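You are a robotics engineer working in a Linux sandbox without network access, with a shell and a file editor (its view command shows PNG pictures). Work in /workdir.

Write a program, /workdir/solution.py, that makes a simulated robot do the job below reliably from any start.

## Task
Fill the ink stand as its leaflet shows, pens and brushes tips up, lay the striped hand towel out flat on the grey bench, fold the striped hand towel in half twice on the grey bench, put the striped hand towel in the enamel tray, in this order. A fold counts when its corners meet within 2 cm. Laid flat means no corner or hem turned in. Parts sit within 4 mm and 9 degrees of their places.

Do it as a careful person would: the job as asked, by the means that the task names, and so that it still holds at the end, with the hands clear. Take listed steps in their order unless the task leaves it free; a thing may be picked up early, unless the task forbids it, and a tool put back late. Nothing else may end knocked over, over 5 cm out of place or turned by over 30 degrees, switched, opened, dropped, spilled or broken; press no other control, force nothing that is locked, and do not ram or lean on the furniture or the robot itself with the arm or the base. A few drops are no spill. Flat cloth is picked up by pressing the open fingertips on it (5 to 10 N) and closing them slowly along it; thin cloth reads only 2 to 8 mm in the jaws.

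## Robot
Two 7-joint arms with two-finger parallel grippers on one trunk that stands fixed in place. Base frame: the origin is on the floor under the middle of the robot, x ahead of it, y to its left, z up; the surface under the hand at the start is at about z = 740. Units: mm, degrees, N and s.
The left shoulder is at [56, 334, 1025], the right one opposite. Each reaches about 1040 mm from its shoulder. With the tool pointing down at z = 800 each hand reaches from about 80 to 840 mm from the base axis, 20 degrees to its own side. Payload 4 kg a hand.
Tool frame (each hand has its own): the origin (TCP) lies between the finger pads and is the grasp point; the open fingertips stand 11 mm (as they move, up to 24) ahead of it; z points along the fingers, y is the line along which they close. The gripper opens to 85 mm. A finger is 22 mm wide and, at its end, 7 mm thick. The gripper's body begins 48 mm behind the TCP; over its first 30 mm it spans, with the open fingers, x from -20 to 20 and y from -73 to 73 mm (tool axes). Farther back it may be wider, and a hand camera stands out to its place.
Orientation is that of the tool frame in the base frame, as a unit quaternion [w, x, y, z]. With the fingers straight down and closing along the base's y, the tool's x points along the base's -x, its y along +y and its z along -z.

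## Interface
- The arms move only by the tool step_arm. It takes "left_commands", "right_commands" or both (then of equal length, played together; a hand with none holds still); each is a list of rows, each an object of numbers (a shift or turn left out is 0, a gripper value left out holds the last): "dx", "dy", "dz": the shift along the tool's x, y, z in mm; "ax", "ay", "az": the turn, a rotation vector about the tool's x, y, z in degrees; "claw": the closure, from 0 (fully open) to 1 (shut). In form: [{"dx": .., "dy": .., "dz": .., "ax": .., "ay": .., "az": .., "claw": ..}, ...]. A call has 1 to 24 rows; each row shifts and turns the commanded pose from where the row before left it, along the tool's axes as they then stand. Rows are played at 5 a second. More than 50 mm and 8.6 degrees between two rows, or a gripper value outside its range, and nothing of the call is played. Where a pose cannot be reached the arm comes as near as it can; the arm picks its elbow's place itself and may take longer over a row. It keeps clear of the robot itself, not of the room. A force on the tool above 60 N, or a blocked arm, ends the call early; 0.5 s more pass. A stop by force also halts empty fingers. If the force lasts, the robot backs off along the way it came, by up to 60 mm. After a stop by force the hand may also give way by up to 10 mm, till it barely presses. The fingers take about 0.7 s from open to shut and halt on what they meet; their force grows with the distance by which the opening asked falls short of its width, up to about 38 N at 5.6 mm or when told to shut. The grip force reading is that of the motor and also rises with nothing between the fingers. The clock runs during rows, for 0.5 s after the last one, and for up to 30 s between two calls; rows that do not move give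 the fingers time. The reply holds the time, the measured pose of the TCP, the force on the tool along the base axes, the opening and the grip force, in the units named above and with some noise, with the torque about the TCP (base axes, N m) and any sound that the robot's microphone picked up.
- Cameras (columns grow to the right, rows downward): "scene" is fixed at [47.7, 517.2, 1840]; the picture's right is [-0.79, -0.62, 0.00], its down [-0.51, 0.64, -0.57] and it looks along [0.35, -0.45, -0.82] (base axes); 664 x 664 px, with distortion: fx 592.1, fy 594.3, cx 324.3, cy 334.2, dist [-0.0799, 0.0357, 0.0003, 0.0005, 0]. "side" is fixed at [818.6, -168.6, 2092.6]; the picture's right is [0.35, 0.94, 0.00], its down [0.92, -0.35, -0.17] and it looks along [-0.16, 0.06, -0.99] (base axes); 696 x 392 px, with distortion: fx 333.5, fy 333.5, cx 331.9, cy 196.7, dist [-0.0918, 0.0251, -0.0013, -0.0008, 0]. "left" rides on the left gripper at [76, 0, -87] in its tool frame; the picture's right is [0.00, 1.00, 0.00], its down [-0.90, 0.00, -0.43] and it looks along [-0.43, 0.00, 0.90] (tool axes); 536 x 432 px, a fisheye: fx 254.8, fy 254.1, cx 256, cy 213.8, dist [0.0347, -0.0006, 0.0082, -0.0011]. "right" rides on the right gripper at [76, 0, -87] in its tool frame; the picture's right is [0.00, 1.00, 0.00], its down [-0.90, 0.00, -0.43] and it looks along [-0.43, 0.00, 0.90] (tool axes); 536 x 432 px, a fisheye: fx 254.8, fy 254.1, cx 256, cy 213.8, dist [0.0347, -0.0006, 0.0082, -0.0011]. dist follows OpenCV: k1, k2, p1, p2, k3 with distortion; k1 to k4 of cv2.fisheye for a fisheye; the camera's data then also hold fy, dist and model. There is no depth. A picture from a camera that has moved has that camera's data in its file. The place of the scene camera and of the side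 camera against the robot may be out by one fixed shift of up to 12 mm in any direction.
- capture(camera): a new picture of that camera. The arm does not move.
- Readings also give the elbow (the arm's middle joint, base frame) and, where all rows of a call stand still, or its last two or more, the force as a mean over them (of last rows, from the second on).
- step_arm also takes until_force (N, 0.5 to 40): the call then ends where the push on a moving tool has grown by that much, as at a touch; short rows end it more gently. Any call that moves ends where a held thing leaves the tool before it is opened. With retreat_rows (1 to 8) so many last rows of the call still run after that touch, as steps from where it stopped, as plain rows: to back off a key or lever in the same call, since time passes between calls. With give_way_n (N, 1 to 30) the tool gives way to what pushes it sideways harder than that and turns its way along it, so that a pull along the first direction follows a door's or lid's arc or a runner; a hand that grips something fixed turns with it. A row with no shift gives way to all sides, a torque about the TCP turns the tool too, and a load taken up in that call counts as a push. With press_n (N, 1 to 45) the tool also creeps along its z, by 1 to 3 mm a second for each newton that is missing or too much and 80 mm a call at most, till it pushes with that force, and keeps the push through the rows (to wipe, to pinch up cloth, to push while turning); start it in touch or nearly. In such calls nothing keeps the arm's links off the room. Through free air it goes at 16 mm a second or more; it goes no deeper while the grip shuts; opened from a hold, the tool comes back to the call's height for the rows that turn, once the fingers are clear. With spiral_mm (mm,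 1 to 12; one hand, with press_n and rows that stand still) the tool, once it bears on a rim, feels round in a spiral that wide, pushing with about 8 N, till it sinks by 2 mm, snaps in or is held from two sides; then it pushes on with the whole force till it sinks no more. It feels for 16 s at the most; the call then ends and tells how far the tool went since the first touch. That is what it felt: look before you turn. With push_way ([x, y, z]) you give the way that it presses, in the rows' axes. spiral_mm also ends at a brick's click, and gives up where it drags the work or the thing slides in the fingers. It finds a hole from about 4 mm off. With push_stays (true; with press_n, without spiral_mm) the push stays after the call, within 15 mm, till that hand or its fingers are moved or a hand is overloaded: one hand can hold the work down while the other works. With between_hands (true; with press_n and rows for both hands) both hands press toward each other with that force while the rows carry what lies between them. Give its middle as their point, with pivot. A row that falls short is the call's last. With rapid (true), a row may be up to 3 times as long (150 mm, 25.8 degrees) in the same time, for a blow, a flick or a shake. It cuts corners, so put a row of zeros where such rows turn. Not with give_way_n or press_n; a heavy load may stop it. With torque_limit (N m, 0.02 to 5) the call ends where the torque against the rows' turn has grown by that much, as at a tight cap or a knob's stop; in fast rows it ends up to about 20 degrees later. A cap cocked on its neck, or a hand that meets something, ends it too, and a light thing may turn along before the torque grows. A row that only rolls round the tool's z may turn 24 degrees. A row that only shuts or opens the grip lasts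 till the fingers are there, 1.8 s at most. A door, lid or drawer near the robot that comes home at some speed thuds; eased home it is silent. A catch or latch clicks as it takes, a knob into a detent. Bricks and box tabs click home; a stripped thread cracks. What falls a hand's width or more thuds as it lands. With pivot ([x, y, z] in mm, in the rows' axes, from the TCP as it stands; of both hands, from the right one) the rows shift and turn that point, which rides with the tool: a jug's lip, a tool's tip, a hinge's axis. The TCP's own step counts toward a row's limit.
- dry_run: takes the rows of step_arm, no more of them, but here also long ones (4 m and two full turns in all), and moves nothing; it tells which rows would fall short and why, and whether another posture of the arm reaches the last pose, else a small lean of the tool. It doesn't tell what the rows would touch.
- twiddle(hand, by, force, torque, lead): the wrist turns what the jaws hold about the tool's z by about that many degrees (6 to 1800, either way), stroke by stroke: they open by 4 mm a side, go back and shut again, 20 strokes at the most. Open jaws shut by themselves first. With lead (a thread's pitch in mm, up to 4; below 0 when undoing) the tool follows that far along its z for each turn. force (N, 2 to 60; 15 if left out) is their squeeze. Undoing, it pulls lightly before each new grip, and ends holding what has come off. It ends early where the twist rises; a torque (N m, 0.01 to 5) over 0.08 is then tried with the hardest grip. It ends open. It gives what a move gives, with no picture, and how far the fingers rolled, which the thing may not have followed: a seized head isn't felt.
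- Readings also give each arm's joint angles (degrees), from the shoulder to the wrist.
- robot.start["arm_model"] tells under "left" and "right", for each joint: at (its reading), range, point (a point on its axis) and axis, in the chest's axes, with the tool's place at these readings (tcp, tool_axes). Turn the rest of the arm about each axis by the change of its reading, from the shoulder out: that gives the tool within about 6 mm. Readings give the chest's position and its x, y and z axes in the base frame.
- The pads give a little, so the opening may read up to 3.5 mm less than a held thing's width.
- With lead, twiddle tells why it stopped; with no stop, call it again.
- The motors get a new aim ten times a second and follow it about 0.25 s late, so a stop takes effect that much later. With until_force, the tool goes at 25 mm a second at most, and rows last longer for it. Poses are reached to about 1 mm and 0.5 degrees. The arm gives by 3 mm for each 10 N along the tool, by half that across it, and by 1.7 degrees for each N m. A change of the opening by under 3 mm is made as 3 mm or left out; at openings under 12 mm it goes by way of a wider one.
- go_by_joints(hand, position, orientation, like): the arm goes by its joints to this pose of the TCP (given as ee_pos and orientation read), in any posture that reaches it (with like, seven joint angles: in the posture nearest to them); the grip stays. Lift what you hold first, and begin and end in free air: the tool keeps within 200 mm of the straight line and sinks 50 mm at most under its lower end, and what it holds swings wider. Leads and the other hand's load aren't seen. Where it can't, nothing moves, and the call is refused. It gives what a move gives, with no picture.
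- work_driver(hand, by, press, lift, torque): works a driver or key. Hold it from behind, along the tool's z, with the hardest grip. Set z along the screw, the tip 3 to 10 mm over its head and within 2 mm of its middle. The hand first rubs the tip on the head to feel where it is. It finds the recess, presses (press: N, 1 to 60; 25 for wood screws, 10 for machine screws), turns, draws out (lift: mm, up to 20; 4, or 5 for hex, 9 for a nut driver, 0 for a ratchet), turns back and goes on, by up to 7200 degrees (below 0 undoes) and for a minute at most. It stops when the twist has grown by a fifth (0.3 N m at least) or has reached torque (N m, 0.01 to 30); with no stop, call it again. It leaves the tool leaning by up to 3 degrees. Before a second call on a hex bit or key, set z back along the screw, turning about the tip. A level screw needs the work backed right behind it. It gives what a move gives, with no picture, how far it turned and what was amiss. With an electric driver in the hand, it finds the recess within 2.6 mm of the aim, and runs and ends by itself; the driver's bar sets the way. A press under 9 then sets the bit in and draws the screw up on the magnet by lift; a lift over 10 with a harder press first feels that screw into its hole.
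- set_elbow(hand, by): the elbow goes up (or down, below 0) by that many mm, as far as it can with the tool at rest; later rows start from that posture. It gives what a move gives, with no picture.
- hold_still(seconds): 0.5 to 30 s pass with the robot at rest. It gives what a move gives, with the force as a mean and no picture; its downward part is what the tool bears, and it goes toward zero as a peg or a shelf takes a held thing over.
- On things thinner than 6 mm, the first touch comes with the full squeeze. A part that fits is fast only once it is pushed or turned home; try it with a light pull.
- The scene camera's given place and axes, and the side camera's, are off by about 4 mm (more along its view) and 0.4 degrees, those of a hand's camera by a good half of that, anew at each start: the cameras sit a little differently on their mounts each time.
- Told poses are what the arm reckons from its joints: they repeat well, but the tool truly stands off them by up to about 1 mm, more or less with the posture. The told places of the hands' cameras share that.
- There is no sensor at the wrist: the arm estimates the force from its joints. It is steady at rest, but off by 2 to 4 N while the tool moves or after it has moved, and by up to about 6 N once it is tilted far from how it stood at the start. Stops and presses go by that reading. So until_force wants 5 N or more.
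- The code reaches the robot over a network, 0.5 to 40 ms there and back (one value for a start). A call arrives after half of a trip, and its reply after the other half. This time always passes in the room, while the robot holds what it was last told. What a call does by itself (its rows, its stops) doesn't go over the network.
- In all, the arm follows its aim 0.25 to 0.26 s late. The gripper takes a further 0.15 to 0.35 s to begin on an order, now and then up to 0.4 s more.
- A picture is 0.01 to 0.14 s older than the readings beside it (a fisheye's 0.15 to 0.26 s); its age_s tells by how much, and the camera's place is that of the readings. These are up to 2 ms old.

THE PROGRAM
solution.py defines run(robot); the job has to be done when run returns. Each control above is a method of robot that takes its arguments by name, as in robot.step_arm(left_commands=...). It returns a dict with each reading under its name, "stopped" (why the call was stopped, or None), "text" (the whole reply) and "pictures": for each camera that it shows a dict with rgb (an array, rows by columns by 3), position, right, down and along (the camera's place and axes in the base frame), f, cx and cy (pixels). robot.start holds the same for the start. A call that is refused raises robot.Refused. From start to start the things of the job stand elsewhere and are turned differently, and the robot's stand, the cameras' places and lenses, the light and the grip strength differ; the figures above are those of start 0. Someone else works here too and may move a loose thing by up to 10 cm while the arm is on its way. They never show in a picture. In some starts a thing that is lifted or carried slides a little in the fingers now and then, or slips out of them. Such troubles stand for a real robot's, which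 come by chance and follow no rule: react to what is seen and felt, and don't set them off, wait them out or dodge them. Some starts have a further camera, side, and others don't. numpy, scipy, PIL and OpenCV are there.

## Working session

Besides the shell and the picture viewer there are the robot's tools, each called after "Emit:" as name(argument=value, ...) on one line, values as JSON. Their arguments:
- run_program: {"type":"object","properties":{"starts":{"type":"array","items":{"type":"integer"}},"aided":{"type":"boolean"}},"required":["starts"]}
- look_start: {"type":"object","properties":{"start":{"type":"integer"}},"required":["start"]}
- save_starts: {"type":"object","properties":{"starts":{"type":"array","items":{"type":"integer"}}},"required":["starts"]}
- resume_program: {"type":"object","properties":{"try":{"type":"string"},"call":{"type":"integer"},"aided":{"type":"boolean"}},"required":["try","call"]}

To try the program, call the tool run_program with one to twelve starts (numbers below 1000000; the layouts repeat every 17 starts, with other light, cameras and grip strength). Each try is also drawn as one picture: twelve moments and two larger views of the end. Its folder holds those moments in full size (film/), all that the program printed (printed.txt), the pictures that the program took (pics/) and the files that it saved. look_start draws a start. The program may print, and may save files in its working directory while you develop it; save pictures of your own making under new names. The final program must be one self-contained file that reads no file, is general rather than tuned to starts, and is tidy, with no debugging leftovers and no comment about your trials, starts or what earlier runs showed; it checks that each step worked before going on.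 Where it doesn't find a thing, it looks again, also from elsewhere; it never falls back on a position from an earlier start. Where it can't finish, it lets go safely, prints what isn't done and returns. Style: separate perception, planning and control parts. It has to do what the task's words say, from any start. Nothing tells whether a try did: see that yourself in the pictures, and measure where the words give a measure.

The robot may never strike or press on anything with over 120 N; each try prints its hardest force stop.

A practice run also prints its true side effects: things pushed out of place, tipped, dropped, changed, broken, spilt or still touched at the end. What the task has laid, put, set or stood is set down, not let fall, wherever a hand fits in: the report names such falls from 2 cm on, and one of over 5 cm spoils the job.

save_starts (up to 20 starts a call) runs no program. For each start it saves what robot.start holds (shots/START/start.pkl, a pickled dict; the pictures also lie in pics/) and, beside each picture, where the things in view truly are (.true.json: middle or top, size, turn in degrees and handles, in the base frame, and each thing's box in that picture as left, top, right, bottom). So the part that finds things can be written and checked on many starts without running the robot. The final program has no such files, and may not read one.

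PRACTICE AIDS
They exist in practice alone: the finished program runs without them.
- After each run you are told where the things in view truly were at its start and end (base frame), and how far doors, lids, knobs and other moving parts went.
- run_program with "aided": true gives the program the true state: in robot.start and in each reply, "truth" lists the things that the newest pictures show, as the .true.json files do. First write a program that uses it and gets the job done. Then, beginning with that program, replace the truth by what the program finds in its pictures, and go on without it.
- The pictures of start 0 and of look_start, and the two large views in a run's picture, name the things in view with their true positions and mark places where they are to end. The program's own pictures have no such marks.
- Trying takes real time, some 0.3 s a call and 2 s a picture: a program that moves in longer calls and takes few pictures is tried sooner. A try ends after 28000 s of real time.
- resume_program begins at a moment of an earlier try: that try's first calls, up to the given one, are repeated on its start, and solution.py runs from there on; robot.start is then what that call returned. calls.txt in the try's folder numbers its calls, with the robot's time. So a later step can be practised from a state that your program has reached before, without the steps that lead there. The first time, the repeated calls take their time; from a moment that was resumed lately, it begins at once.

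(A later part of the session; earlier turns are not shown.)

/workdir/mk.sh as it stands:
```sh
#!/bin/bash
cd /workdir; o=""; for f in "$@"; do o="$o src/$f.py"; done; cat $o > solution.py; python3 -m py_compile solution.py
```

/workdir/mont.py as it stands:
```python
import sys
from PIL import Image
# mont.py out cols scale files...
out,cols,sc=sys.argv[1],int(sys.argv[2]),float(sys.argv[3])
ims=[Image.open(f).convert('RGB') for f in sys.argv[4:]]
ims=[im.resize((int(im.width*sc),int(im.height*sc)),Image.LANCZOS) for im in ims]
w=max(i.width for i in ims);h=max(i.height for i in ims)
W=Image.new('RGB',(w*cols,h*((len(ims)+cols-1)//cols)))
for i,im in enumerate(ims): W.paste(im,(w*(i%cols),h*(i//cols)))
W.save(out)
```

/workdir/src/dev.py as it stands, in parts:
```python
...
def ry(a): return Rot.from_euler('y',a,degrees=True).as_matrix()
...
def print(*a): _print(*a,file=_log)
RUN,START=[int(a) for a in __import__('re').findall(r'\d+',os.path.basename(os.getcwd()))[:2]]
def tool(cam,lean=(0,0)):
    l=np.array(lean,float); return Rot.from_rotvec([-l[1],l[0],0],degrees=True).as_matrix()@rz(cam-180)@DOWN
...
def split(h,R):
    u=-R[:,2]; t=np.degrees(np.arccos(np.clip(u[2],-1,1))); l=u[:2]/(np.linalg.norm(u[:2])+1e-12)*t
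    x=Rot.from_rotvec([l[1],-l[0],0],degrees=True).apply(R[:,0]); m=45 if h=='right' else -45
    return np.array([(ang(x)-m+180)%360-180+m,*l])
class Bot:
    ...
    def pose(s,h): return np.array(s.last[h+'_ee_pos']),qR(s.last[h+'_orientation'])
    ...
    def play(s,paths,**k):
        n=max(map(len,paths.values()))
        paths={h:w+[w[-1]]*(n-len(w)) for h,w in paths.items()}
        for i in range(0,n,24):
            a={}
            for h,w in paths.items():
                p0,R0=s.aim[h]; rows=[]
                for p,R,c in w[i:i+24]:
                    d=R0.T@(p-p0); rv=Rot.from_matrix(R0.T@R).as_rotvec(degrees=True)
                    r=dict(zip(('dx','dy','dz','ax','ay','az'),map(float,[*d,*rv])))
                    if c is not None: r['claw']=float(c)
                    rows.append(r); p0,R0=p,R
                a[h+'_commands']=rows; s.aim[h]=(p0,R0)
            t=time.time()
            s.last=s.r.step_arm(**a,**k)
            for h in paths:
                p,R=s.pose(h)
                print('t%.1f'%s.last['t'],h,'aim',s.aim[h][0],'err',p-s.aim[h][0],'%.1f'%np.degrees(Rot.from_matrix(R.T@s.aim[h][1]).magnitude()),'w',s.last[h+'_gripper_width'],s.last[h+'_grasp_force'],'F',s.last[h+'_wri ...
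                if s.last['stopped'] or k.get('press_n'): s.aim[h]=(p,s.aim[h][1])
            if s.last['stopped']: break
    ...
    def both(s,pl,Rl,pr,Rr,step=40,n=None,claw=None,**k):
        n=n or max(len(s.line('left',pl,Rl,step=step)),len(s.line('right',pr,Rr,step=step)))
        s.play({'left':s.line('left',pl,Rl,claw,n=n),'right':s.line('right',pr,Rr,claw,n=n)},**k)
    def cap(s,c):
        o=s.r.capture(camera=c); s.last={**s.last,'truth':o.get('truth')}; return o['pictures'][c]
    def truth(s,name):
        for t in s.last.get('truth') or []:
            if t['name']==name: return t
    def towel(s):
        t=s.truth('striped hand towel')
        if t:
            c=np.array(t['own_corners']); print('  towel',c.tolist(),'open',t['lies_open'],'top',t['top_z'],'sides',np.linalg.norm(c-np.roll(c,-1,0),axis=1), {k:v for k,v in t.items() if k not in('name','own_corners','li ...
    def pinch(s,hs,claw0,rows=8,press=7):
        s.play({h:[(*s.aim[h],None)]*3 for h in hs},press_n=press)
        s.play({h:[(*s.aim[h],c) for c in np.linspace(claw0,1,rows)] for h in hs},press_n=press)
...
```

Emit:
run_program(starts=[11,12,15], aided=true)

```text
start 11: the program ran to its end; ended at 55 s after 34 calls; force stops 0; side effects: none; picture: runs/004_start11/film.png
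truly, at the start (base frame, mm): ink stand middle [573.0, -140.0, 753.0], turned -103.0 degrees; black ink bottle middle [708.0, 122.0, 767.0], turned 176.0 degrees; red ink bottle middle [535.0, 140.0, 776.0], turned -122.0 degrees; blue ink bottle middle [587.0, 68.0, 767.0], turned 63.0 degrees; rinsing pot middle [325.0, 352.0, 766.0], turned -106.0 degrees; green dip pen middle [350.0, 214.0, 764.0], turned 0.0 degrees; orange dip pen middle [264.0, 214.0, 764.0], turned 0.0 degrees; purple ink brush middle [393.0, 214.0, 764.0], turned 0.0 degrees; yellow ink brush middle [307.0, 214.0, 764.0], turned 0.0 degrees; striped hand towel middle [353.0, -84.0, 760.0], its own corners [[292.0, -169.0, 742.0], [297.0, -38.0, 741.0], [370.0, -78.0, 821.0], [424.0, -144.0, 741.0]], 26% lying open; grey bench top [586.0, -116.0, 740.0], turned -90.0 degrees; towel tray top [357.0, -412.0, 744.0], turned -80.0 degrees; pen board middle [396.0, 214.0, 749.0], turned -90.0 degrees; enamel tray middle [357.0, -412.0, 752.0], turned -80.0 degrees; ink stand leaflet middle [799.0, -137.0, 873.0], turned -101.0 degrees
truly, at the end (base frame, mm): ink stand middle [573.0, -140.0, 753.0], turned -103.0 degrees; black ink bottle middle [708.0, 122.0, 767.0], turned 176.0 degrees; red ink bottle middle [535.0, 140.0, 776.0], turned -122.0 degrees; blue ink bottle middle [587.0, 68.0, 767.0], turned 63.0 degrees; rinsing pot middle [325.0, 352.0, 766.0], turned -106.0 degrees; green dip pen middle [350.0, 214.0, 764.0], turned 0.0 degrees; orange dip pen middle [264.0, 214.0, 764.0], turned 0.0 degrees; purple ink brush middle [393.0, 214.0, 764.0], turned 0.0 degrees; yellow ink brush middle [307.0, 214.0, 764.0], turned 0.0 degrees; striped hand towel middle [408.0, -67.0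, 744.0], its own corners [[472.0, -252.0, 741.0], [419.0, 93.0, 748.0], [314.0, 118.0, 741.0], [303.0, -236.0, 747.0]], 72% lying open; grey bench top [586.0, -116.0, 740.0], turned -90.0 degrees; towel tray top [357.0, -412.0, 744.0], turned -80.0 degrees; pen board middle [396.0, 214.0, 749.0], turned -90.0 degrees; enamel tray middle [357.0, -412.0, 752.0], turned -80.0 degrees; ink stand leaflet middle [799.0, -137.0, 873.0], turned -101.0 degrees

start 12: the program crashed; ended at 26 s after 15 calls; force stops 0; side effects: studio towel is still touched; picture: runs/004_start12/film.png
truly, at the start (base frame, mm): ink stand middle [623.0, -165.0, 753.0], turned -69.0 degrees; black ink bottle middle [591.0, 140.0, 776.0], turned 116.0 degrees; red ink bottle middle [540.0, 236.0, 776.0], turned -74.0 degrees; blue ink bottle middle [592.0, -7.0, 767.0], turned -11.0 degrees; rinsing pot middle [654.0, 29.0, 766.0], turned 82.0 degrees; green dip pen middle [400.0, 164.0, 764.0], turned 0.0 degrees; orange dip pen middle [314.0, 164.0, 764.0], turned 0.0 degrees; purple ink brush middle [443.0, 164.0, 764.0], turned 0.0 degrees; yellow ink brush middle [357.0, 164.0, 764.0], turned 0.0 degrees; striped hand towel middle [462.0, -104.0, 760.0], its own corners [[391.0, -171.0, 741.0], [400.0, -34.0, 741.0], [478.0, -16.0, 762.0], [503.0, -235.0, 742.0]], 33% lying open; grey bench top [636.0, -166.0, 740.0], turned -90.0 degrees; towel tray top [419.0, -461.0, 744.0], turned -103.0 degrees; pen board middle [446.0, 164.0, 749.0], turned -90.0 degrees; enamel tray middle [419.0, -461.0, 752.0], turned -103.0 degrees; ink stand leaflet middle [844.0, -142.0, 873.0], turned -94.0 degrees
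truly, at the end (base frame, mm): ink stand middle [623.0, -165.0, 753.0], turned -69.0 degrees; black ink bottle middle [591.0, 140.0, 776.0], turned 116.0 degrees; red ink bottle middle [540.0, 236.0, 776.0], turned -74.0 degrees; blue ink bottle middle [592.0, -7.0, 767.0], turned -11.0 degrees; rinsing pot middle [654.0, 29.0, 766.0], turned 82.0 degrees; green dip pen middle [400.0, 164.0, 764.0], turned 0.0 degrees; orange dip pen middle [314.0, 164.0, 764.0], turned 0.0 degrees; purple ink brush middle [443.0, 164.0, 764.0], turned 0.0 degrees; yellow ink brush middle [357.0, 164.0, 764.0], turned 0.0 degrees; striped hand towel middle [407.0, -229.0, 804.0], its own corners [[438.0, -325.0, 904.0], [339.0, -113.0, 741.0], [423.0, -139.0, 764.0], [460.0, -298.0, 834.0]], 28% lying open; grey bench top [636.0, -166.0, 740.0], turned -90.0 degrees; towel tray top [419.0, -461.0, 744.0], turned -103.0 degrees; enamel tray middle [419.0, -461.0, 752.0], turned -103.0 degrees; pen board middle [446.0, 164.0, 749.0], turned -90.0 degrees
Traceback (most recent call last):
  File "solution.py", line 95, in run
    b.both([fx+150,cy+w,1100],None,[fx+150,cy-w,1100],None,n=2); b.both(None,None,None,None,n=3); b.towel()
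    ~~~~~~^^^^^^^^^^^^^^^^^^^^^^^^^^^^^^^^^^^^^^^^^^^^^^^^^^^^^
  File "solution.py", line 57, in both
    s.play({'left':s.line('left',pl,Rl,claw,n=n),'right':s.line('right',pr,Rr,claw,n=n)},**k)
    ~~~~~~^^^^^^^^^^^^^^^^^^^^^^^^^^^^^^^^^^^^^^^^^^^^^^^^^^^^^^^^^^^^^^^^^^^^^^^^^^^^^^^^^^^
  File "solution.py", line 46, in play
    s.last=s.r.step_arm(**a,**k)
           ~~~~~~~~~~~~^^^^^^^^^
Refused: row 1 steps farther than a row can; nothing moved

start 15: the program crashed; ended at 29 s after 15 calls; force stops 0; side effects: studio towel is still touched; picture: runs/004_start15/film.png
truly, at the start (base frame, mm): ink stand middle [677.0, -92.0, 753.0], turned -103.0 degrees; black ink bottle middle [648.0, 216.0, 776.0], turned -166.0 degrees; red ink bottle middle [654.0, 301.0, 776.0], turned 132.0 degrees; blue ink bottle middle [670.0, 128.0, 767.0], turned 129.0 degrees; rinsing pot middle [595.0, 82.0, 766.0], turned 118.0 degrees; green dip pen middle [452.0, 270.0, 764.0], turned -1.0 degrees; orange dip pen middle [366.0, 270.0, 764.0], turned -1.0 degrees; purple ink brush middle [495.0, 269.0, 764.0], turned -1.0 degrees; yellow ink brush middle [409.0, 270.0, 764.0], turned -1.0 degrees; striped hand towel middle [549.0, -81.0, 761.0], its own corners [[499.0, -171.0, 743.0], [492.0, -28.0, 741.0], [521.0, -72.0, 787.0], [620.0, -167.0, 778.0]], 26% lying open; grey bench top [686.0, -66.0, 740.0], turned -90.0 degrees; towel tray top [484.0, -349.0, 744.0], turned -89.0 degrees; pen board middle [498.0, 269.0, 749.0], turned -91.0 degrees; enamel tray middle [484.0, -349.0, 752.0], turned -89.0 degrees
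truly, at the end (base frame, mm): ink stand middle [677.0, -92.0, 753.0], turned -103.0 degrees; black ink bottle middle [648.0, 216.0, 776.0], turned -166.0 degrees; red ink bottle middle [654.0, 301.0, 776.0], turned 132.0 degrees; blue ink bottle middle [670.0, 128.0, 767.0], turned 129.0 degrees; rinsing pot middle [595.0, 82.0, 766.0], turned 118.0 degrees; green dip pen middle [452.0, 270.0, 764.0], turned -1.0 degrees; orange dip pen middle [366.0, 270.0, 764.0], turned -1.0 degrees; purple ink brush middle [495.0, 269.0, 764.0], turned -1.0 degrees; yellow ink brush middle [409.0, 270.0, 764.0], turned -1.0 degrees; striped hand towel middle [475.0, -136.0, 780.0], its own corners [[470.0, -208.0, 918.0], [444.0, -59.0, 741.0], [465.0, -109.0, 794.0], [549.0, -252.0, 741.0]], 30% lying open; grey bench top [686.0, -66.0, 740.0], turned -90.0 degrees; towel tray top [484.0, -349.0, 744.0], turned -89.0 degrees; enamel tray middle [484.0, -349.0, 752.0], turned -89.0 degrees; pen board middle [498.0, 269.0, 749.0], turned -91.0 degrees; ink stand leaflet middle [911.0, -45.0, 873.0], turned -101.0 degrees
Traceback (most recent call last):
  File "solution.py", line 95, in run
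    b.both([fx+150,cy+w,1100],None,[fx+150,cy-w,1100],None,n=2); b.both(None,None,None,None,n=3); b.towel()
    ~~~~~~^^^^^^^^^^^^^^^^^^^^^^^^^^^^^^^^^^^^^^^^^^^^^^^^^^^^^
  File "solution.py", line 57, in both
    s.play({'left':s.line('left',pl,Rl,claw,n=n),'right':s.line('right',pr,Rr,claw,n=n)},**k)
    ~~~~~~^^^^^^^^^^^^^^^^^^^^^^^^^^^^^^^^^^^^^^^^^^^^^^^^^^^^^^^^^^^^^^^^^^^^^^^^^^^^^^^^^^^
  File "solution.py", line 46, in play
    s.last=s.r.step_arm(**a,**k)
           ~~~~~~~~~~~~^^^^^^^^^
Refused: row 1 steps farther than a row can; nothing moved
```

```bash
cd /workdir; cut -c1-230 runs/004_start11/log.txt | head -44; echo; tail -4 runs/004_start12/log.txt | cut -c1-330;  tail -4 runs/004_start15/log.txt | cut -c1-330; P=runs/004_start11/pics; python3 mont.py v/a.png 3 0.9 $(ls $P/*.png | tail -n +6)
```

```text
  towel [[292.0, -169.0, 742.0], [297.0, -38.0, 741.0], [370.0, -78.0, 821.0], [424.0, -144.0, 741.0]] open 0.26 top 821.0 sides [131.1 115.5 116.9 134.4] {}
t1.6 left aim [ 450.  300. 1050.] err [-0.4 -0.1 -0.4] 0.2 w 85.1 0.0 F [2.9, -0.4, 0.0] None [-44  28 -74  91  26  82 118] [] wall 1.1
t5.7 right aim [ 302.5 -154.4  830. ] err [-0.4 -0.5 -0.4] 0.1 w 42.0 0.0 F [1.3, -0.1, -0.9] None [ 25  22 -13 131  10  28   8] [] wall 2.7
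t6.6 right aim [ 302.5 -154.4  767. ] err [-0.9 -0.6 -0.7] 0.1 w 42.0 0.1 F [0.4, 0.7, -0.1] None [ 30  32  -7 134  15  14   3] [] wall 2.1
t7.8 right aim [ 302.5 -154.4  767. ] err [ 0.2 -0.1 -3.3] 0.5 w 42.8 1.4 F [-0.9, 0.3, 8.7] None [ 30  33  -7 134  16  14   4] [] wall 2.6
t11.9 right aim [ 302.7 -154.5  763.7] err [-0.1  0.   2.2] 0.2 w 2.5 21.0 F [0.0, 0.5, 6.3] None [ 30  33  -7 134  15  14   3] [] wall 9.3
t15.5 right aim [ 356. -266.  860.] err [-0.5 -0.9 -2. ] 0.5 w 2.1 20.4 F [-0.4, -0.3, -1.6] None [-29  28 -54 127  34  42 111] [] wall 11.1
  towel [[369.0, -273.0, 844.0], [266.0, -121.0, 741.0], [376.0, -149.0, 787.0], [448.0, -150.0, 743.0]] open 0.32 top 845.0 sides [210.5 122.5  84.4 177.7] {}
t19.6 left aim [ 282.9 -127.2  850. ] err [ 0.3 -1.  -0.8] 0.3 w 42.4 0.2 F [2.4, 3.3, 0.3] None [ 50  41 -23  89  19  54 -59] [] wall 9.1
t20.8 left aim [ 282.9 -127.2  767. ] err [ 0.1 -0.6 -0.3] 0.3 w 42.4 0.0 F [3.0, 2.6, 0.7] None [ 51  49 -21  92  23  43 -62] [] wall 3.3
t21.9 left aim [ 282.9 -127.2  767. ] err [ 0.2 -0.9 -1.4] 0.4 w 42.8 1.2 F [2.2, 1.4, 7.6] None [ 51  49 -21  93  23  42 -62] [] wall 3.6
t25.9 left aim [ 283.1 -128.1  765.6] err [ 0.8 -0.7  2.1] 0.5 w 2.9 22.7 F [4.0, 1.0, 7.0] None [ 52  48 -20  93  23  42 -62] [] wall 14.0
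  towel [[369.0, -272.0, 844.0], [265.0, -140.0, 741.0], [380.0, -145.0, 788.0], [448.0, -150.0, 742.0]] open 0.31 top 845.0 sides [197.1 124.3  82.2 177.6] {}
t30.1 left aim [ 356.   39. 1100.] err [-3.1 -4.9 -3.1] 0.6 w 4.0 23.0 F [2.7, -17.1, -4.3] None [  1  29 -74  80  28  91  78] [] wall 19.5
t30.1 right aim [ 356. -221. 1100.] err [-1.2  7.9 -0.4] 1.1 w 4.4 22.5 F [1.8, 17.3, 0.3] None [-46   6 -72  95   4  83 124] [] wall 19.5
  towel [[370.0, -222.0, 1085.0], [354.0, 55.0, 1027.0], [389.0, 3.0, 951.0], [359.0, -133.0, 907.0]] open 0.16 top 1102.0 sides [283.5  98.5 146.1 199.3] {}
t31.0 left aim [ 356.   59. 1100.] err [-1.4  1.3 -4.8] 0.2 w 2.5 23.0 F [3.0, 0.9, 0.1] None [ -5  27 -75  82  27  90  81] [] wall 3.3
t31.0 right aim [ 356. -241. 1100.] err [-1.  -0.6 -2.4] 0.3 w 2.1 20.4 F [0.9, 2.1, -0.8] None [-52   4 -71  96   3  83 130] [] wall 3.3
t32.1 left aim [ 356.   59. 1100.] err [-1.3  1.2 -4.9] 0.2 w 2.5 22.4 F [2.8, 0.7, 0.4] None [ -5  27 -75  82  27  90  81] [] wall 3.4
t32.1 right aim [ 356. -241. 1100.] err [-0.8 -0.4 -2.6] 0.3 w 2.1 20.0 F [0.9, 2.1, -0.7] None [-52   4 -71  96   3  83 130] [] wall 3.4
  towel [[365.0, -248.0, 1069.0], [362.0, 81.0, 1025.0], [399.0, 80.0, 898.0], [346.0, -222.0, 870.0]] open 0.14 top 1085.0 sides [331.9 132.3 307.9 201.6] {}
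t33.1 left aim [ 356.   69. 1100.] err [-1.3  1.7 -4.8] 0.1 w 2.5 22.1 F [3.3, -0.1, -2.9] None [ -7  27 -76  84  26  90  82] [] wall 2.4
t33.1 right aim [ 356. -251. 1100.] err [-0.3 -0.7 -2.8] 0.2 w 2.1 20.5 F [1.1, 1.5, -0.6] None [-54   2 -70  96   2  83 134] [] wall 2.4
t34.2 left aim [ 356.   69. 1100.] err [-1.4  0.9 -5. ] 0.2 w 2.5 22.7 F [4.5, -0.8, -3.0] None [ -7  27 -76  84  26  90  82] [] wall 2.7
t34.2 right aim [ 356. -251. 1100.] err [-0.2 -0.5 -2.8] 0.2 w 2.1 20.4 F [1.1, 1.7, -0.6] None [-54   2 -70  96   2  83 134] [] wall 2.7
  towel [[365.0, -258.0, 1069.0], [361.0, 83.0, 1022.0], [391.0, 95.0, 896.0], [344.0, -228.0, 875.0]] open 0.14 top 1085.0 sides [344.2 130.1 327.1 197.4] {}
t35.1 left aim [ 356.   74. 1100.] err [-1.1  1.  -4.8] 0.1 w 2.5 22.4 F [4.2, -1.7, -1.2] None [ -8  26 -77  84  26  90  83] [] wall 2.5
t35.1 right aim [ 356. -256. 1100.] err [-0.2 -0.5 -2.8] 0.3 w 2.1 20.6 F [1.1, 2.3, -1.5] None [-55   2 -69  96   2  83 135] [] wall 2.5
t36.3 left aim [ 356.   74. 1100.] err [-0.8  1.  -4.9] 0.1 w 2.5 22.5 F [4.1, -1.7, -1.3] None [ -8  26 -77  84  26  90  83] [] wall 2.2
t36.3 right aim [ 356. -256. 1100.] err [-0.2 -0.4 -2.8] 0.2 w 2.1 20.4 F [1.2, 2.2, -1.5] None [-54   2 -69  96   2  83 135] [] wall 2.2
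  towel [[366.0, -263.0, 1069.0], [360.0, 84.0, 1022.0], [390.0, 93.0, 895.0], [344.0, -231.0, 880.0]] open 0.12 top 1085.0 sides [350.2 130.8 327.6 192.9] {}
t37.2 left aim [ 356.   79. 1100.] err [-0.8  0.6 -4.7] 0.4 w 2.9 23.2 F [3.8, -4.5, -1.6] None [-10  26 -77  85  25  89  84] [] wall 3.0
t37.2 right aim [ 356. -261. 1100.] err [-0.9  1.2 -2.7] 0.3 w 2.1 20.1 F [0.9, 5.5, -0.8] None [-56   1 -68  97   1  83 137] [] wall 3.0
t38.4 left aim [ 356.   79. 1100.] err [-1.1  0.6 -4.5] 0.3 w 2.9 22.8 F [3.9, -4.4, -1.7] None [-10  26 -77  85  25  89  84] [] wall 2.4
t38.4 right aim [ 356. -261. 1100.] err [-0.9  1.2 -2.7] 0.3 w 2.1 19.9 F [0.9, 5.5, -0.8] None [-56   1 -68  97   1  83 137] [] wall 2.4
  towel [[365.0, -266.0, 1069.0], [359.0, 82.0, 1023.0], [384.0, 95.0, 896.0], [344.0, -231.0, 883.0]] open 0.11 top 1086.0 sides [351.1 130.1 328.7 190.4] {}
t39.3 left aim [ 356.   69. 1100.] err [-1.2  1.1 -4.9] 0.2 w 2.5 23.2 F [2.9, 2.4, -0.2] None [ -7  27 -76  84  26  90  82] [] wall 2.3
t39.3 right aim [ 356. -251. 1100.] err [-1.  -0.4 -3.1] 0.3 w 2.1 20.2 F [0.9, 0.7, -0.3] None [-54   2 -69  96   2  83 134] [] wall 2.3
t42.1 left aim [ 356.   69. 1100.] err [-1.4  1.  -5. ] 0.2 w 2.5 22.6 F [0.5, -0.9, 1.0] None [ -5  23 -69  84  22  88  87] [] wall 7.4
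t42.1 right aim [ 356. -251. 1100.] err [-1.  -0.5 -3.4] 0.2 w 2.1 20.4 F [0.8, 0.3, -0.4] None [-55   2 -71  97   2  83 134] [] wall 7.4
  towel [[365.0, -258.0, 1068.0], [357.0, 85.0, 1023.0], [388.0, 95.0, 896.0], [342.0, -228.0, 874.0]] open 0.14 top 1085.0 sides [346.  131.1 327.  197.6] {}
t43.6 left aim [ 236.   69. 1030.] err [-1.   1.9 -4.9] 0.3 w 2.5 22.6 F [1.8, 2.0, -0.2] None [ -7  20 -73 102  11  76  82] [] wall 3.7
t43.6 right aim [ 236. -251. 1030.] err [-1.2  0.4 -3.3] 0.4 w 2.1 20.2 F [2.5, 1.4, 0.0] None [-55 -14 -57 116 -12  82 152] [] wall 3.7
  towel [[240.0, -257.0, 997.0], [225.0, 87.0, 955.0], [235.0, 101.0, 825.0], [194.0, -227.0, 808.0]] open 0.15 top 1016.0 sides [346.9 131.1 331.  196.8] {}

  towel [[434.0, -340.0, 839.0], [337.0, -71.0, 741.0], [434.0, -111.0, 763.0], [426.0, -330.0, 762.0]] open 0.37 top 856.0 sides [302.3 107.2 219.1  78.1] {}
t25.5 left aim [ 406.  -11. 1100.] err [ -44.3  -51.5 -249.2] 65.9 w 0.0 0.0 F [2.4, 0.6, -1.3] stopped in row 4 (left hand): the held thing left the tool; the commanded pose is now the measured one [52 37 -1 93  1 50 31] ['stopped in row 4 (left hand): the held thing left the tool; the commanded pose is now the measured one'] w
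t25.5 right aim [ 406. -271. 1100.] err [   0.3  -33.2 -178.7] 7.4 w 2.4 41.0 F [0.8, -1.4, -1.3] stopped in row 4 (left hand): the held thing left the tool; the commanded pose is now the measured one [-41  27 -62 114  28  56 123] ['stopped in row 4 (left hand): the held thing left the tool; the commanded pose is now the measure
  towel [[438.0, -325.0, 904.0], [339.0, -113.0, 741.0], [423.0, -139.0, 764.0], [460.0, -299.0, 834.0]] open 0.29 top 920.0 sides [285.2  90.9 178.5  77.8] {}
  towel [[470.0, -222.0, 844.0], [456.0, -54.0, 741.0], [469.0, -91.0, 781.0], [607.0, -208.0, 741.0]] open 0.32 top 844.0 sides [197.6  56.  185.3 172. ] {}
t28.8 left aim [ 456.   89. 1100.] err [   8.2 -103.7 -232.6] 58.4 w 0.0 16.5 F [-1.9, 1.4, 0.3] stopped in row 5 (left hand): the held thing left the tool; the commanded pose is now the measured one [ 21  45 -35  83  28  61  30] ['stopped in row 5 (left hand): the held thing left the tool; the commanded pose is now the measured
t28.8 right aim [ 456. -171. 1100.] err [  -0.4  -31.5 -168.6] 7.2 w 2.5 20.4 F [0.1, 0.5, 0.2] stopped in row 5 (left hand): the held thing left the tool; the commanded pose is now the measured one [-11  28 -41 101  21  59 119] ['stopped in row 5 (left hand): the held thing left the tool; the commanded pose is now the measured 
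  towel [[470.0, -208.0, 918.0], [444.0, -59.0, 741.0], [465.0, -109.0, 794.0], [549.0, -252.0, 741.0]] open 0.3 top 918.0 sides [232.8  75.8 174.1 198.8] {}
```

View /workdir/v/a.png

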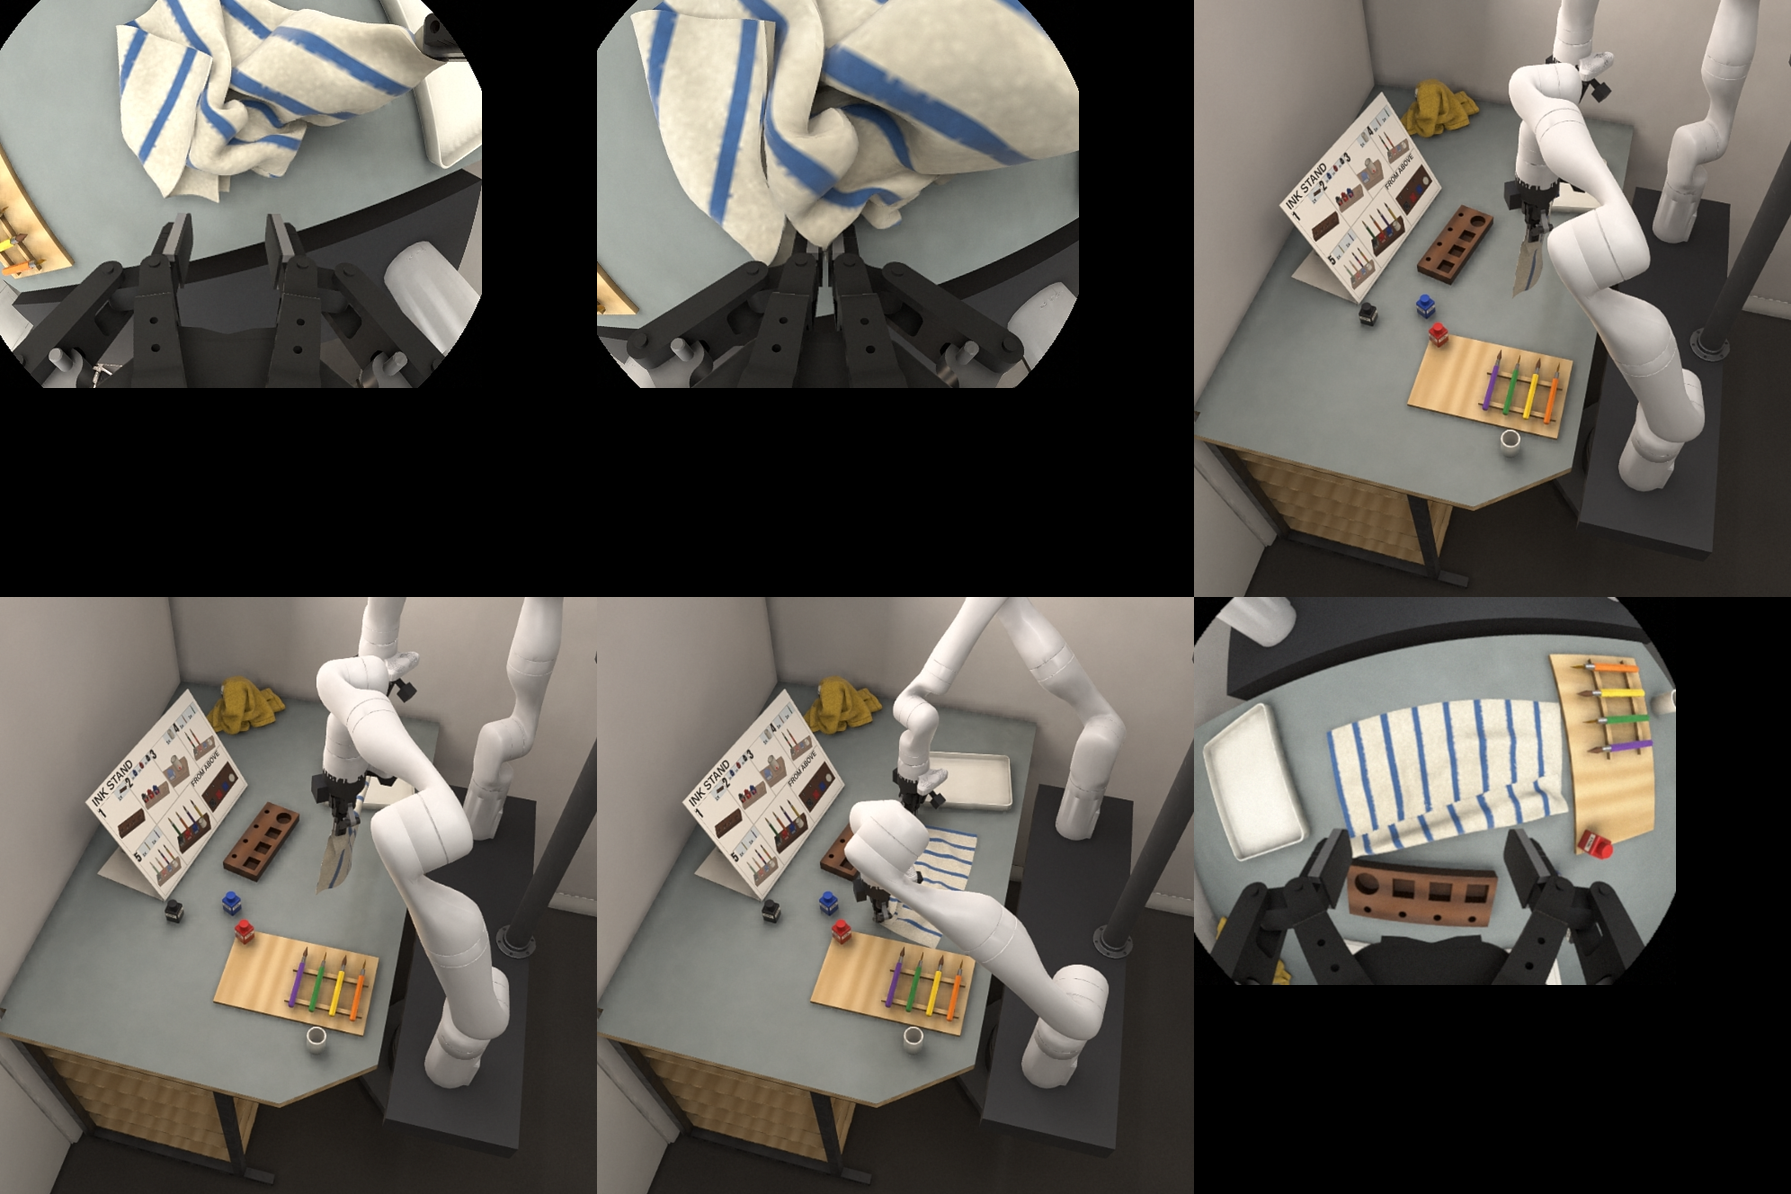

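```bash
cd /workdir
python3 - <<'E'
s=open('/workdir/src/dev.py').read()
s=s.replace("[l for l in s.last['text'].split('\\n') if ': [' not in l and len(l)>32]","[l[:90] for l in s.last['text'].split('\\n') if ': [' not in l and len(l)>32 and not l.startswith('stopped')]")
s=s.replace("""                if s.last['stopped'] or k.get('press_n'): s.aim[h]=(p,s.aim[h][1])""","""                if s.last['stopped']: s.aim[h]=(p,R)
                elif k.get('press_n'): s.aim[h]=(p,s.aim[h][1])""")
s=s.replace("""            t=time.time()
            s.last=s.r.step_arm(**a,**k)""","""            t=time.time()
            s.last=s.r.step_arm(**a,**k)
            if k.get('press_n') and not hasattr(s,'said'): s.said=1; print([l for l in s.last['text'].split('\\n') if ': [' not in l])""")
open('/workdir/src/dev.py','w').write(s)
E
cat > src/x3.py <<'E'
def run(robot):
    b=Bot(robot)
    c=b.towel()
    bench=b.truth('grey bench')['top']; fx=bench[0]-380; cy=bench[1]+20
    gr=c[0][:2]+[-12,12]; gl=c[1][:2]+[-5,-15]
    Rr,Rl=tool(135),tool(-135)
    b.both([*gl,830],Rl,[*gr,830],Rr,claw=0.5); b.cap('left'); b.cap('right')
    b.both([*gl,767],Rl,[*gr,767],Rr)
    b.pinch(['left','right'],0.5); b.towel(); b.cap('left'); b.cap('right')
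    w=160
    b.both([fx+200,cy+w,1030],Rl,[fx+200,cy-w,1030],Rr,step=30); b.towel()
    b.both([fx+30,cy+w,1000],tool(-135,(10,0)),[fx+30,cy-w,1000],tool(135,(10,0)),step=30); b.towel(); b.cap('scene')
    b.both([fx+235,cy+w,785],Rl,[fx+235,cy-w,785],Rr,step=20); b.towel()
    b.both([fx+250,cy+w,768],None,[fx+250,cy-w,768],None,step=20); b.towel()
    b.both(None,None,None,None,n=2,claw=0.5)
    b.both([fx+250,cy+w,850],None,[fx+250,cy-w,850],None,step=20); b.towel()
    b.both([450,300,1050],None,[fx+220,cy,960],tool(170,(20,0)),claw=0); b.cap('right'); b.towel()
E
./mk.sh dev x3; tail -1 runs/004_start11/calls.txt
```

```text
34 54.7 s capture
```

Emit:
resume_program(try="004_start11", call=34, aided=true)

```text
start 11: the program ran to its end; ended at 81 s after 17 calls; force stops 0; side effects: none; picture: runs/005_start11/film.png
truly, at the start (base frame, mm): ink stand middle [573.0, -140.0, 753.0], turned -103.0 degrees; black ink bottle middle [708.0, 122.0, 767.0], turned 176.0 degrees; red ink bottle middle [535.0, 140.0, 776.0], turned -122.0 degrees; blue ink bottle middle [587.0, 68.0, 767.0], turned 63.0 degrees; rinsing pot middle [325.0, 352.0, 766.0], turned -106.0 degrees; green dip pen middle [350.0, 214.0, 764.0], turned 0.0 degrees; orange dip pen middle [264.0, 214.0, 764.0], turned 0.0 degrees; purple ink brush middle [393.0, 214.0, 764.0], turned 0.0 degrees; yellow ink brush middle [307.0, 214.0, 764.0], turned 0.0 degrees; striped hand towel middle [353.0, -84.0, 760.0], its own corners [[292.0, -169.0, 742.0], [297.0, -38.0, 741.0], [370.0, -78.0, 821.0], [424.0, -144.0, 741.0]], 26% lying open; grey bench top [586.0, -116.0, 740.0], turned -90.0 degrees; towel tray top [357.0, -412.0, 744.0], turned -80.0 degrees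; pen board middle [396.0, 214.0, 749.0], turned -90.0 degrees; enamel tray middle [357.0, -412.0, 752.0], turned -80.0 degrees; ink stand leaflet middle [799.0, -137.0, 873.0], turned -101.0 degrees
truly, at the end (base frame, mm): ink stand middle [573.0, -140.0, 753.0], turned -103.0 degrees; black ink bottle middle [708.0, 122.0, 767.0], turned 176.0 degrees; red ink bottle middle [535.0, 140.0, 776.0], turned -122.0 degrees; blue ink bottle middle [587.0, 68.0, 767.0], turned 63.0 degrees; rinsing pot middle [325.0, 352.0, 766.0], turned -106.0 degrees; green dip pen middle [350.0, 214.0, 764.0], turned 0.0 degrees; orange dip pen middle [264.0, 214.0, 764.0], turned 0.0 degrees; purple ink brush middle [393.0, 214.0, 764.0], turned 0.0 degrees; yellow ink brush middle [307.0, 214.0, 764.0], turned 0.0 degrees; striped hand towel middle [416.0, -67.0, 744.0], its own corners [[457.0, -254.0, 760.0], [462.0, 73.0, 766.0], [375.0, 135.0, 754.0], [268.0, -187.0, 749.0]], 75% lying open; grey bench top [586.0, -116.0, 740.0], turned -90.0 degrees; towel tray top [357.0, -412.0, 744.0], turned -80.0 degrees; pen board middle [396.0, 214.0, 749.0], turned -90.0 degrees; enamel tray middle [357.0, -412.0, 752.0], turned -80.0 degrees; ink stand leaflet middle [799.0, -137.0, 873.0], turned -101.0 degrees
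```

```bash
cd /workdir; cut -c1-200 runs/005_start11/log.txt | grep -v "^t.* right" | head -30; P=runs/005_start11/pics; python3 mont.py v/a.png 3 0.9 $(ls $P/*.png | tail -n 6)
```

```text
  towel [[472.0, -252.0, 741.0], [419.0, 93.0, 748.0], [314.0, 118.0, 741.0], [303.0, -236.0, 747.0]] open 0.72 top 765.0 sides [349.1 108.2 354.2 169.9] {}
t57.0 left aim [414.  78. 830.] err [-1.6  0.  -0.4] 0.4 w 42.4 0.0 F [3.1, 2.0, -0.9] None [  7  42 -44 105  37  49  66] [] wall 1.8
t58.0 left aim [414.  78. 767.] err [-1.3  0.3 -0.1] 0.3 w 42.4 0.2 F [1.0, 0.6, 1.8] None [ 11  47 -38 108  43  41  61] [] wall 1.5
['t: 59.2', 'left_gripper_width: 42.8', 'left_grasp_force: 0.5', 'right_gripper_width: 43.1', 'right_grasp_force: 1.1']
t59.2 left aim [414.  78. 767.] err [-0.3 -0.3 -2.6] 0.3 w 42.8 0.5 F [2.3, 1.5, 5.0] None [ 11  48 -37 108  44  40  61] [] wall 2.9
t64.9 left aim [413.7  77.7 764.4] err [ 0.4 -2.7  2. ] 0.8 w 2.5 19.2 F [1.7, -2.0, 7.6] None [ 11  47 -37 108  44  40  61] [] wall 16.3
  towel [[469.0, -246.0, 748.0], [425.0, 85.0, 763.0], [333.0, 118.0, 741.0], [294.0, -232.0, 747.0]] open 0.68 top 770.0 sides [334.2 100.2 352.2 175.6] {}
t67.3 left aim [ 406.   64. 1030.] err [-1.4 -0.5 -4.4] 0.5 w 2.5 18.5 F [1.2, -5.7, -2.6] None [  2  27 -54  87  22  77  77] [] wall 7.0
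  towel [[413.0, -265.0, 1006.0], [416.0, 74.0, 1022.0], [371.0, 123.0, 933.0], [388.0, -183.0, 780.0]] open 0.2 top 1022.0 sides [339.4 111.1 342.5 241.7] {}
t69.1 left aim [ 236.   64. 1000.] err [ 0.3 -0.3 -3.1] 0.6 w 2.5 18.7 F [3.4, -4.9, -0.1] None [  0  19 -62 106   8  70  70] [] wall 4.5
  towel [[240.0, -265.0, 976.0], [247.0, 74.0, 991.0], [193.0, 125.0, 911.0], [198.0, -182.0, 752.0]] open 0.24 top 991.0 sides [339.4 109.2 345.8 242.5] {}
t72.7 left aim [441.  64. 785.] err [-1.6 -0.8 -4.1] 0.6 w 2.5 19.0 F [2.2, -4.4, -2.0] None [ 11  48 -37 101  39  44  67] [] wall 10.6
  towel [[447.0, -264.0, 761.0], [450.0, 73.0, 777.0], [376.0, 133.0, 750.0], [257.0, -159.0, 749.0]] open 0.7 top 777.0 sides [337.4  99.  315.3 217.4] {}
t73.6 left aim [456.  64. 768.] err [-1.1 -1.1  0. ] 0.6 w 2.5 18.3 F [-2.3, -3.0, 7.7] None [ 11  50 -36  99  40  44  68] [] wall 3.0
  towel [[463.0, -264.0, 748.0], [465.0, 73.0, 764.0], [389.0, 132.0, 754.0], [264.0, -175.0, 749.0]] open 0.69 top 764.0 sides [337.4  96.7 331.5 218. ] {}
t76.5 left aim [456.  64. 768.] err [-1.3 -2.9  1.2] 0.8 w 42.4 0.1 F [-0.8, 1.0, -1.2] None [ 11  50 -36  99  40  44  68] [] wall 7.8
t78.2 left aim [456.  64. 850.] err [-0.8  3.1 -5.1] 0.3 w 42.4 0.1 F [0.5, 0.8, -0.3] None [  8  43 -42  96  34  54  73] [] wall 3.7
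  towel [[457.0, -254.0, 760.0], [462.0, 73.0, 766.0], [375.0, 135.0, 754.0], [268.0, -187.0, 749.0]] open 0.75 top 766.0 sides [327.1 107.5 339.3 200.8] {}
t80.5 left aim [ 450.  300. 1050.] err [-1.1  3.  -4.5] 0.1 w 85.1 0.1 F [3.4, 0.1, -0.5] None [-36  20 -55  92  16  77 114] [] wall 1.7
  towel [[457.0, -254.0, 760.0], [462.0, 73.0, 766.0], [375.0, 135.0, 754.0], [268.0, -187.0, 749.0]] open 0.75 top 766.0 sides [327.1 107.5 339.3 200.8] {}
```

View /workdir/v/a.png

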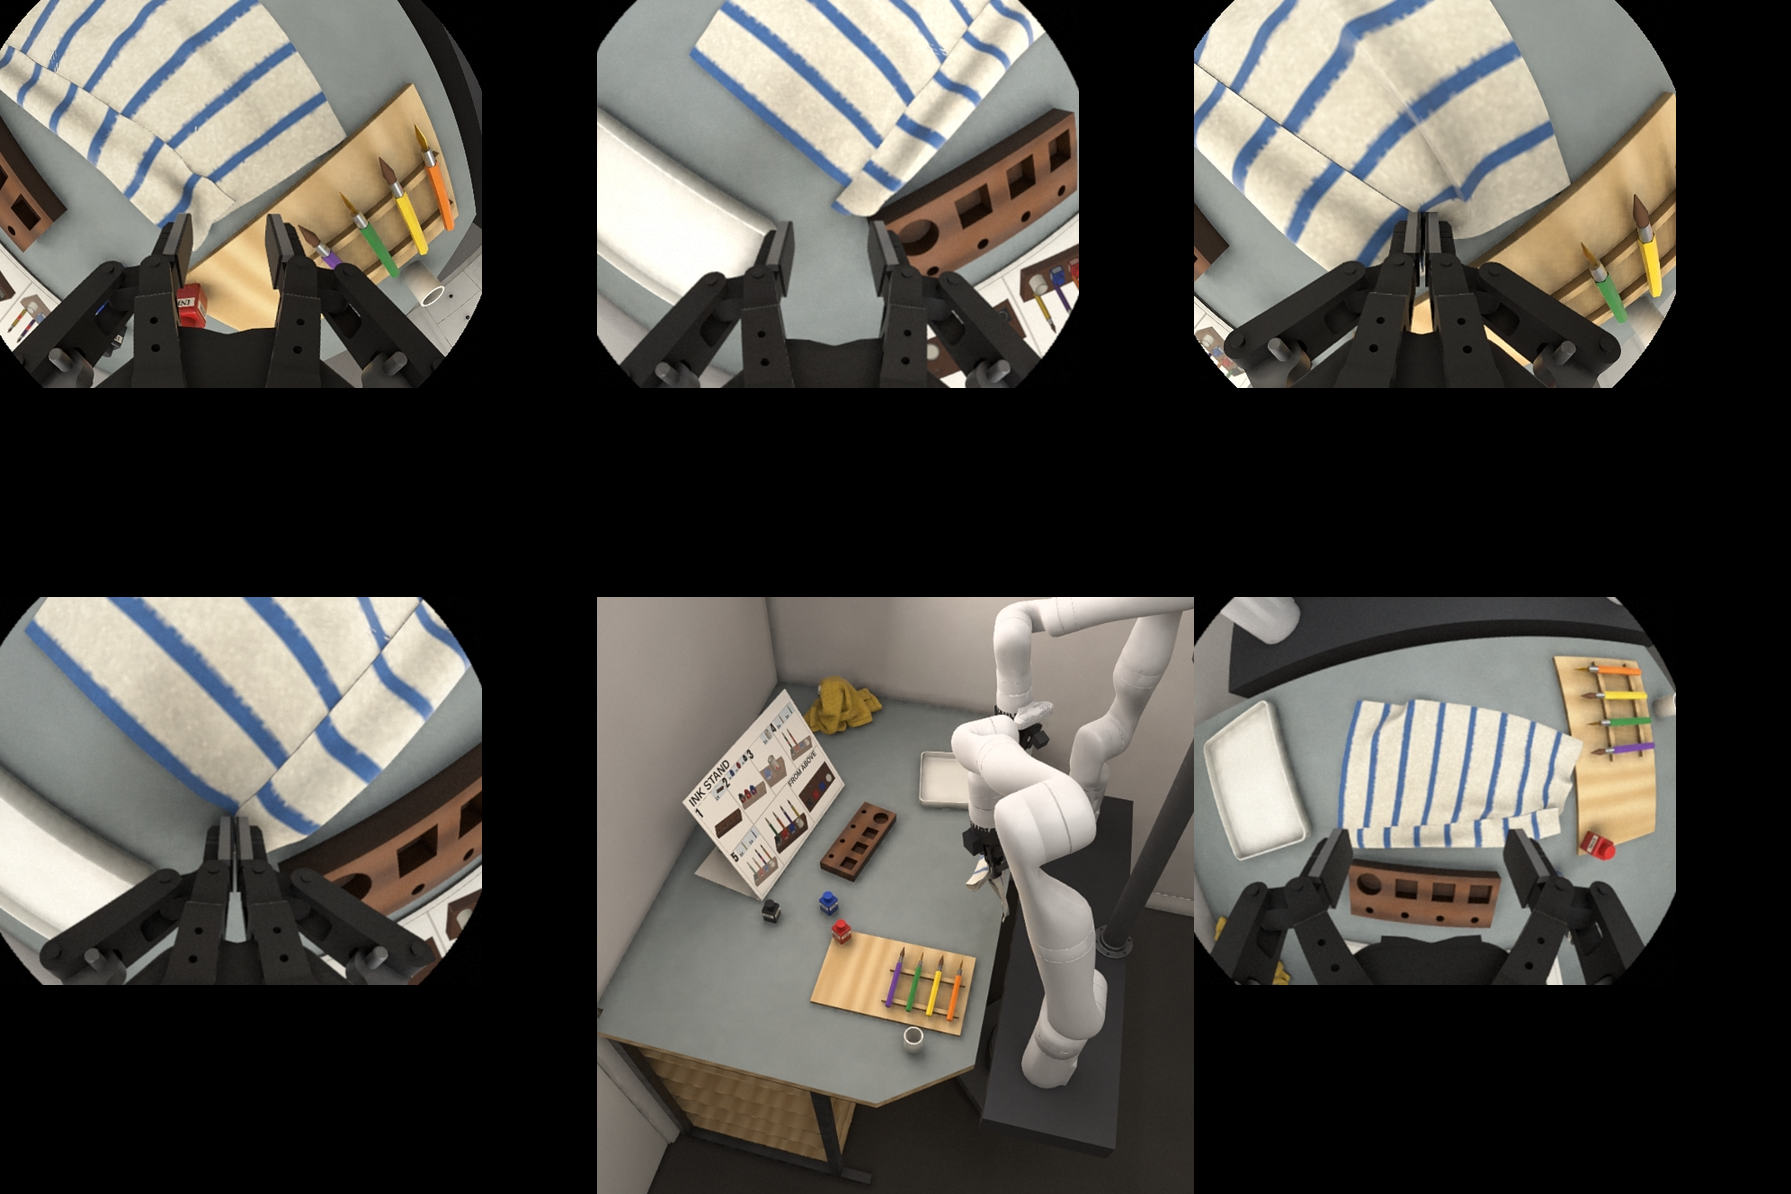

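```bash
cd /workdir
python3 - <<'E'
s=open('/workdir/src/dev.py').read()
s=s.replace("    def pinch(","    def sync(s):\n        for h in s.aim: s.aim[h]=(s.pose(h)[0],s.aim[h][1])\n    def pinch(")
open('/workdir/src/dev.py','w').write(s)
E
cat > src/x3.py <<'E'
def run(robot):
    b=Bot(robot); V=RUN%2
    c=b.towel()
    bench=b.truth('grey bench')['top']; fx=bench[0]-380; cy=bench[1]+20
    if V==0:
        gr=c[3][:2]+[14,14]; gl=c[2][:2]+[14,-22]
        Rr,Rl=tool(45),tool(-45)
    else:
        gr=c[3][:2]+[8,18]; gl=c[2][:2]+[8,-18]
        Rr,Rl=tool(90),tool(-90)
        Rr,Rl=tool(-80),tool(80)
    b.both([*gl,830],Rl,[*gr,830],Rr,claw=0.55); b.sync()
    b.both([*gl,767],Rl,[*gr,767],Rr)
    b.pinch(['left','right'],0.55); b.towel(); b.cap('left'); b.cap('right')
    w=(gl[1]-gr[1])/2
    b.both([fx+200,cy+w,1060],Rl,[fx+200,cy-w,1060],Rr,step=30); b.sync(); b.towel()
    b.both([fx+285,cy+w,1010],Rl,[fx+285,cy-w,1010],Rr,step=20); b.towel(); b.cap('scene')
    L=ry(15)
    b.both([fx+60,cy+w,790],L@Rl,[fx+60,cy-w,790],L@Rr,step=20); b.towel()
    b.both([fx+30,cy+w,772],None,[fx+30,cy-w,772],None,step=20); b.towel()
    b.both(None,None,None,None,n=2,claw=0.5)
    b.both([fx+50,cy+w,850],None,[fx+50,cy-w,850],None,step=20); b.towel()
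    b.both([450,300,1050],tool(-90),[fx+220,cy,960],tool(170,(20,0)),claw=0); b.cap('right'); b.towel()
E
./mk.sh dev x3
```

```text
(no output)
```

Emit:
resume_program(try="004_start11", call=34, aided=true)

```text
start 11: the program ran to its end; ended at 81 s after 15 calls; force stops 0; side effects: none; picture: runs/006_start11/film.png
truly, at the start (base frame, mm): ink stand middle [573.0, -140.0, 753.0], turned -103.0 degrees; black ink bottle middle [708.0, 122.0, 767.0], turned 176.0 degrees; red ink bottle middle [535.0, 140.0, 776.0], turned -122.0 degrees; blue ink bottle middle [587.0, 68.0, 767.0], turned 63.0 degrees; rinsing pot middle [325.0, 352.0, 766.0], turned -106.0 degrees; green dip pen middle [350.0, 214.0, 764.0], turned 0.0 degrees; orange dip pen middle [264.0, 214.0, 764.0], turned 0.0 degrees; purple ink brush middle [393.0, 214.0, 764.0], turned 0.0 degrees; yellow ink brush middle [307.0, 214.0, 764.0], turned 0.0 degrees; striped hand towel middle [353.0, -84.0, 760.0], its own corners [[292.0, -169.0, 742.0], [297.0, -38.0, 741.0], [370.0, -78.0, 821.0], [424.0, -144.0, 741.0]], 26% lying open; grey bench top [586.0, -116.0, 740.0], turned -90.0 degrees; towel tray top [357.0, -412.0, 744.0], turned -80.0 degrees; pen board middle [396.0, 214.0, 749.0], turned -90.0 degrees; enamel tray middle [357.0, -412.0, 752.0], turned -80.0 degrees; ink stand leaflet middle [799.0, -137.0, 873.0], turned -101.0 degrees
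truly, at the end (base frame, mm): ink stand middle [573.0, -140.0, 753.0], turned -103.0 degrees; black ink bottle middle [708.0, 122.0, 767.0], turned 176.0 degrees; red ink bottle middle [522.0, 123.0, 776.0], turned -122.0 degrees; blue ink bottle middle [587.0, 68.0, 767.0], turned 63.0 degrees; rinsing pot middle [325.0, 352.0, 766.0], turned -106.0 degrees; green dip pen middle [338.0, 200.0, 764.0], turned -1.0 degrees; orange dip pen middle [252.0, 201.0, 764.0], turned -1.0 degrees; purple ink brush middle [381.0, 199.0, 764.0], turned -1.0 degrees; yellow ink brush middle [295.0, 201.0, 764.0], turned -1.0 degrees; striped hand towel middle [405.0, -74.0, 744.0], its own corners [[469.0, -258.0, 743.0], [409.0, 88.0, 746.0], [297.0, 101.0, 741.0], [301.0, -247.0, 746.0]], 72% lying open; grey bench top [586.0, -116.0, 740.0], turned -90.0 degrees; towel tray top [357.0, -412.0, 744.0], turned -80.0 degrees; pen board middle [384.0, 199.0, 749.0], turned -91.0 degrees; enamel tray middle [357.0, -412.0, 752.0], turned -80.0 degrees; ink stand leaflet middle [799.0, -137.0, 873.0], turned -101.0 degrees
```

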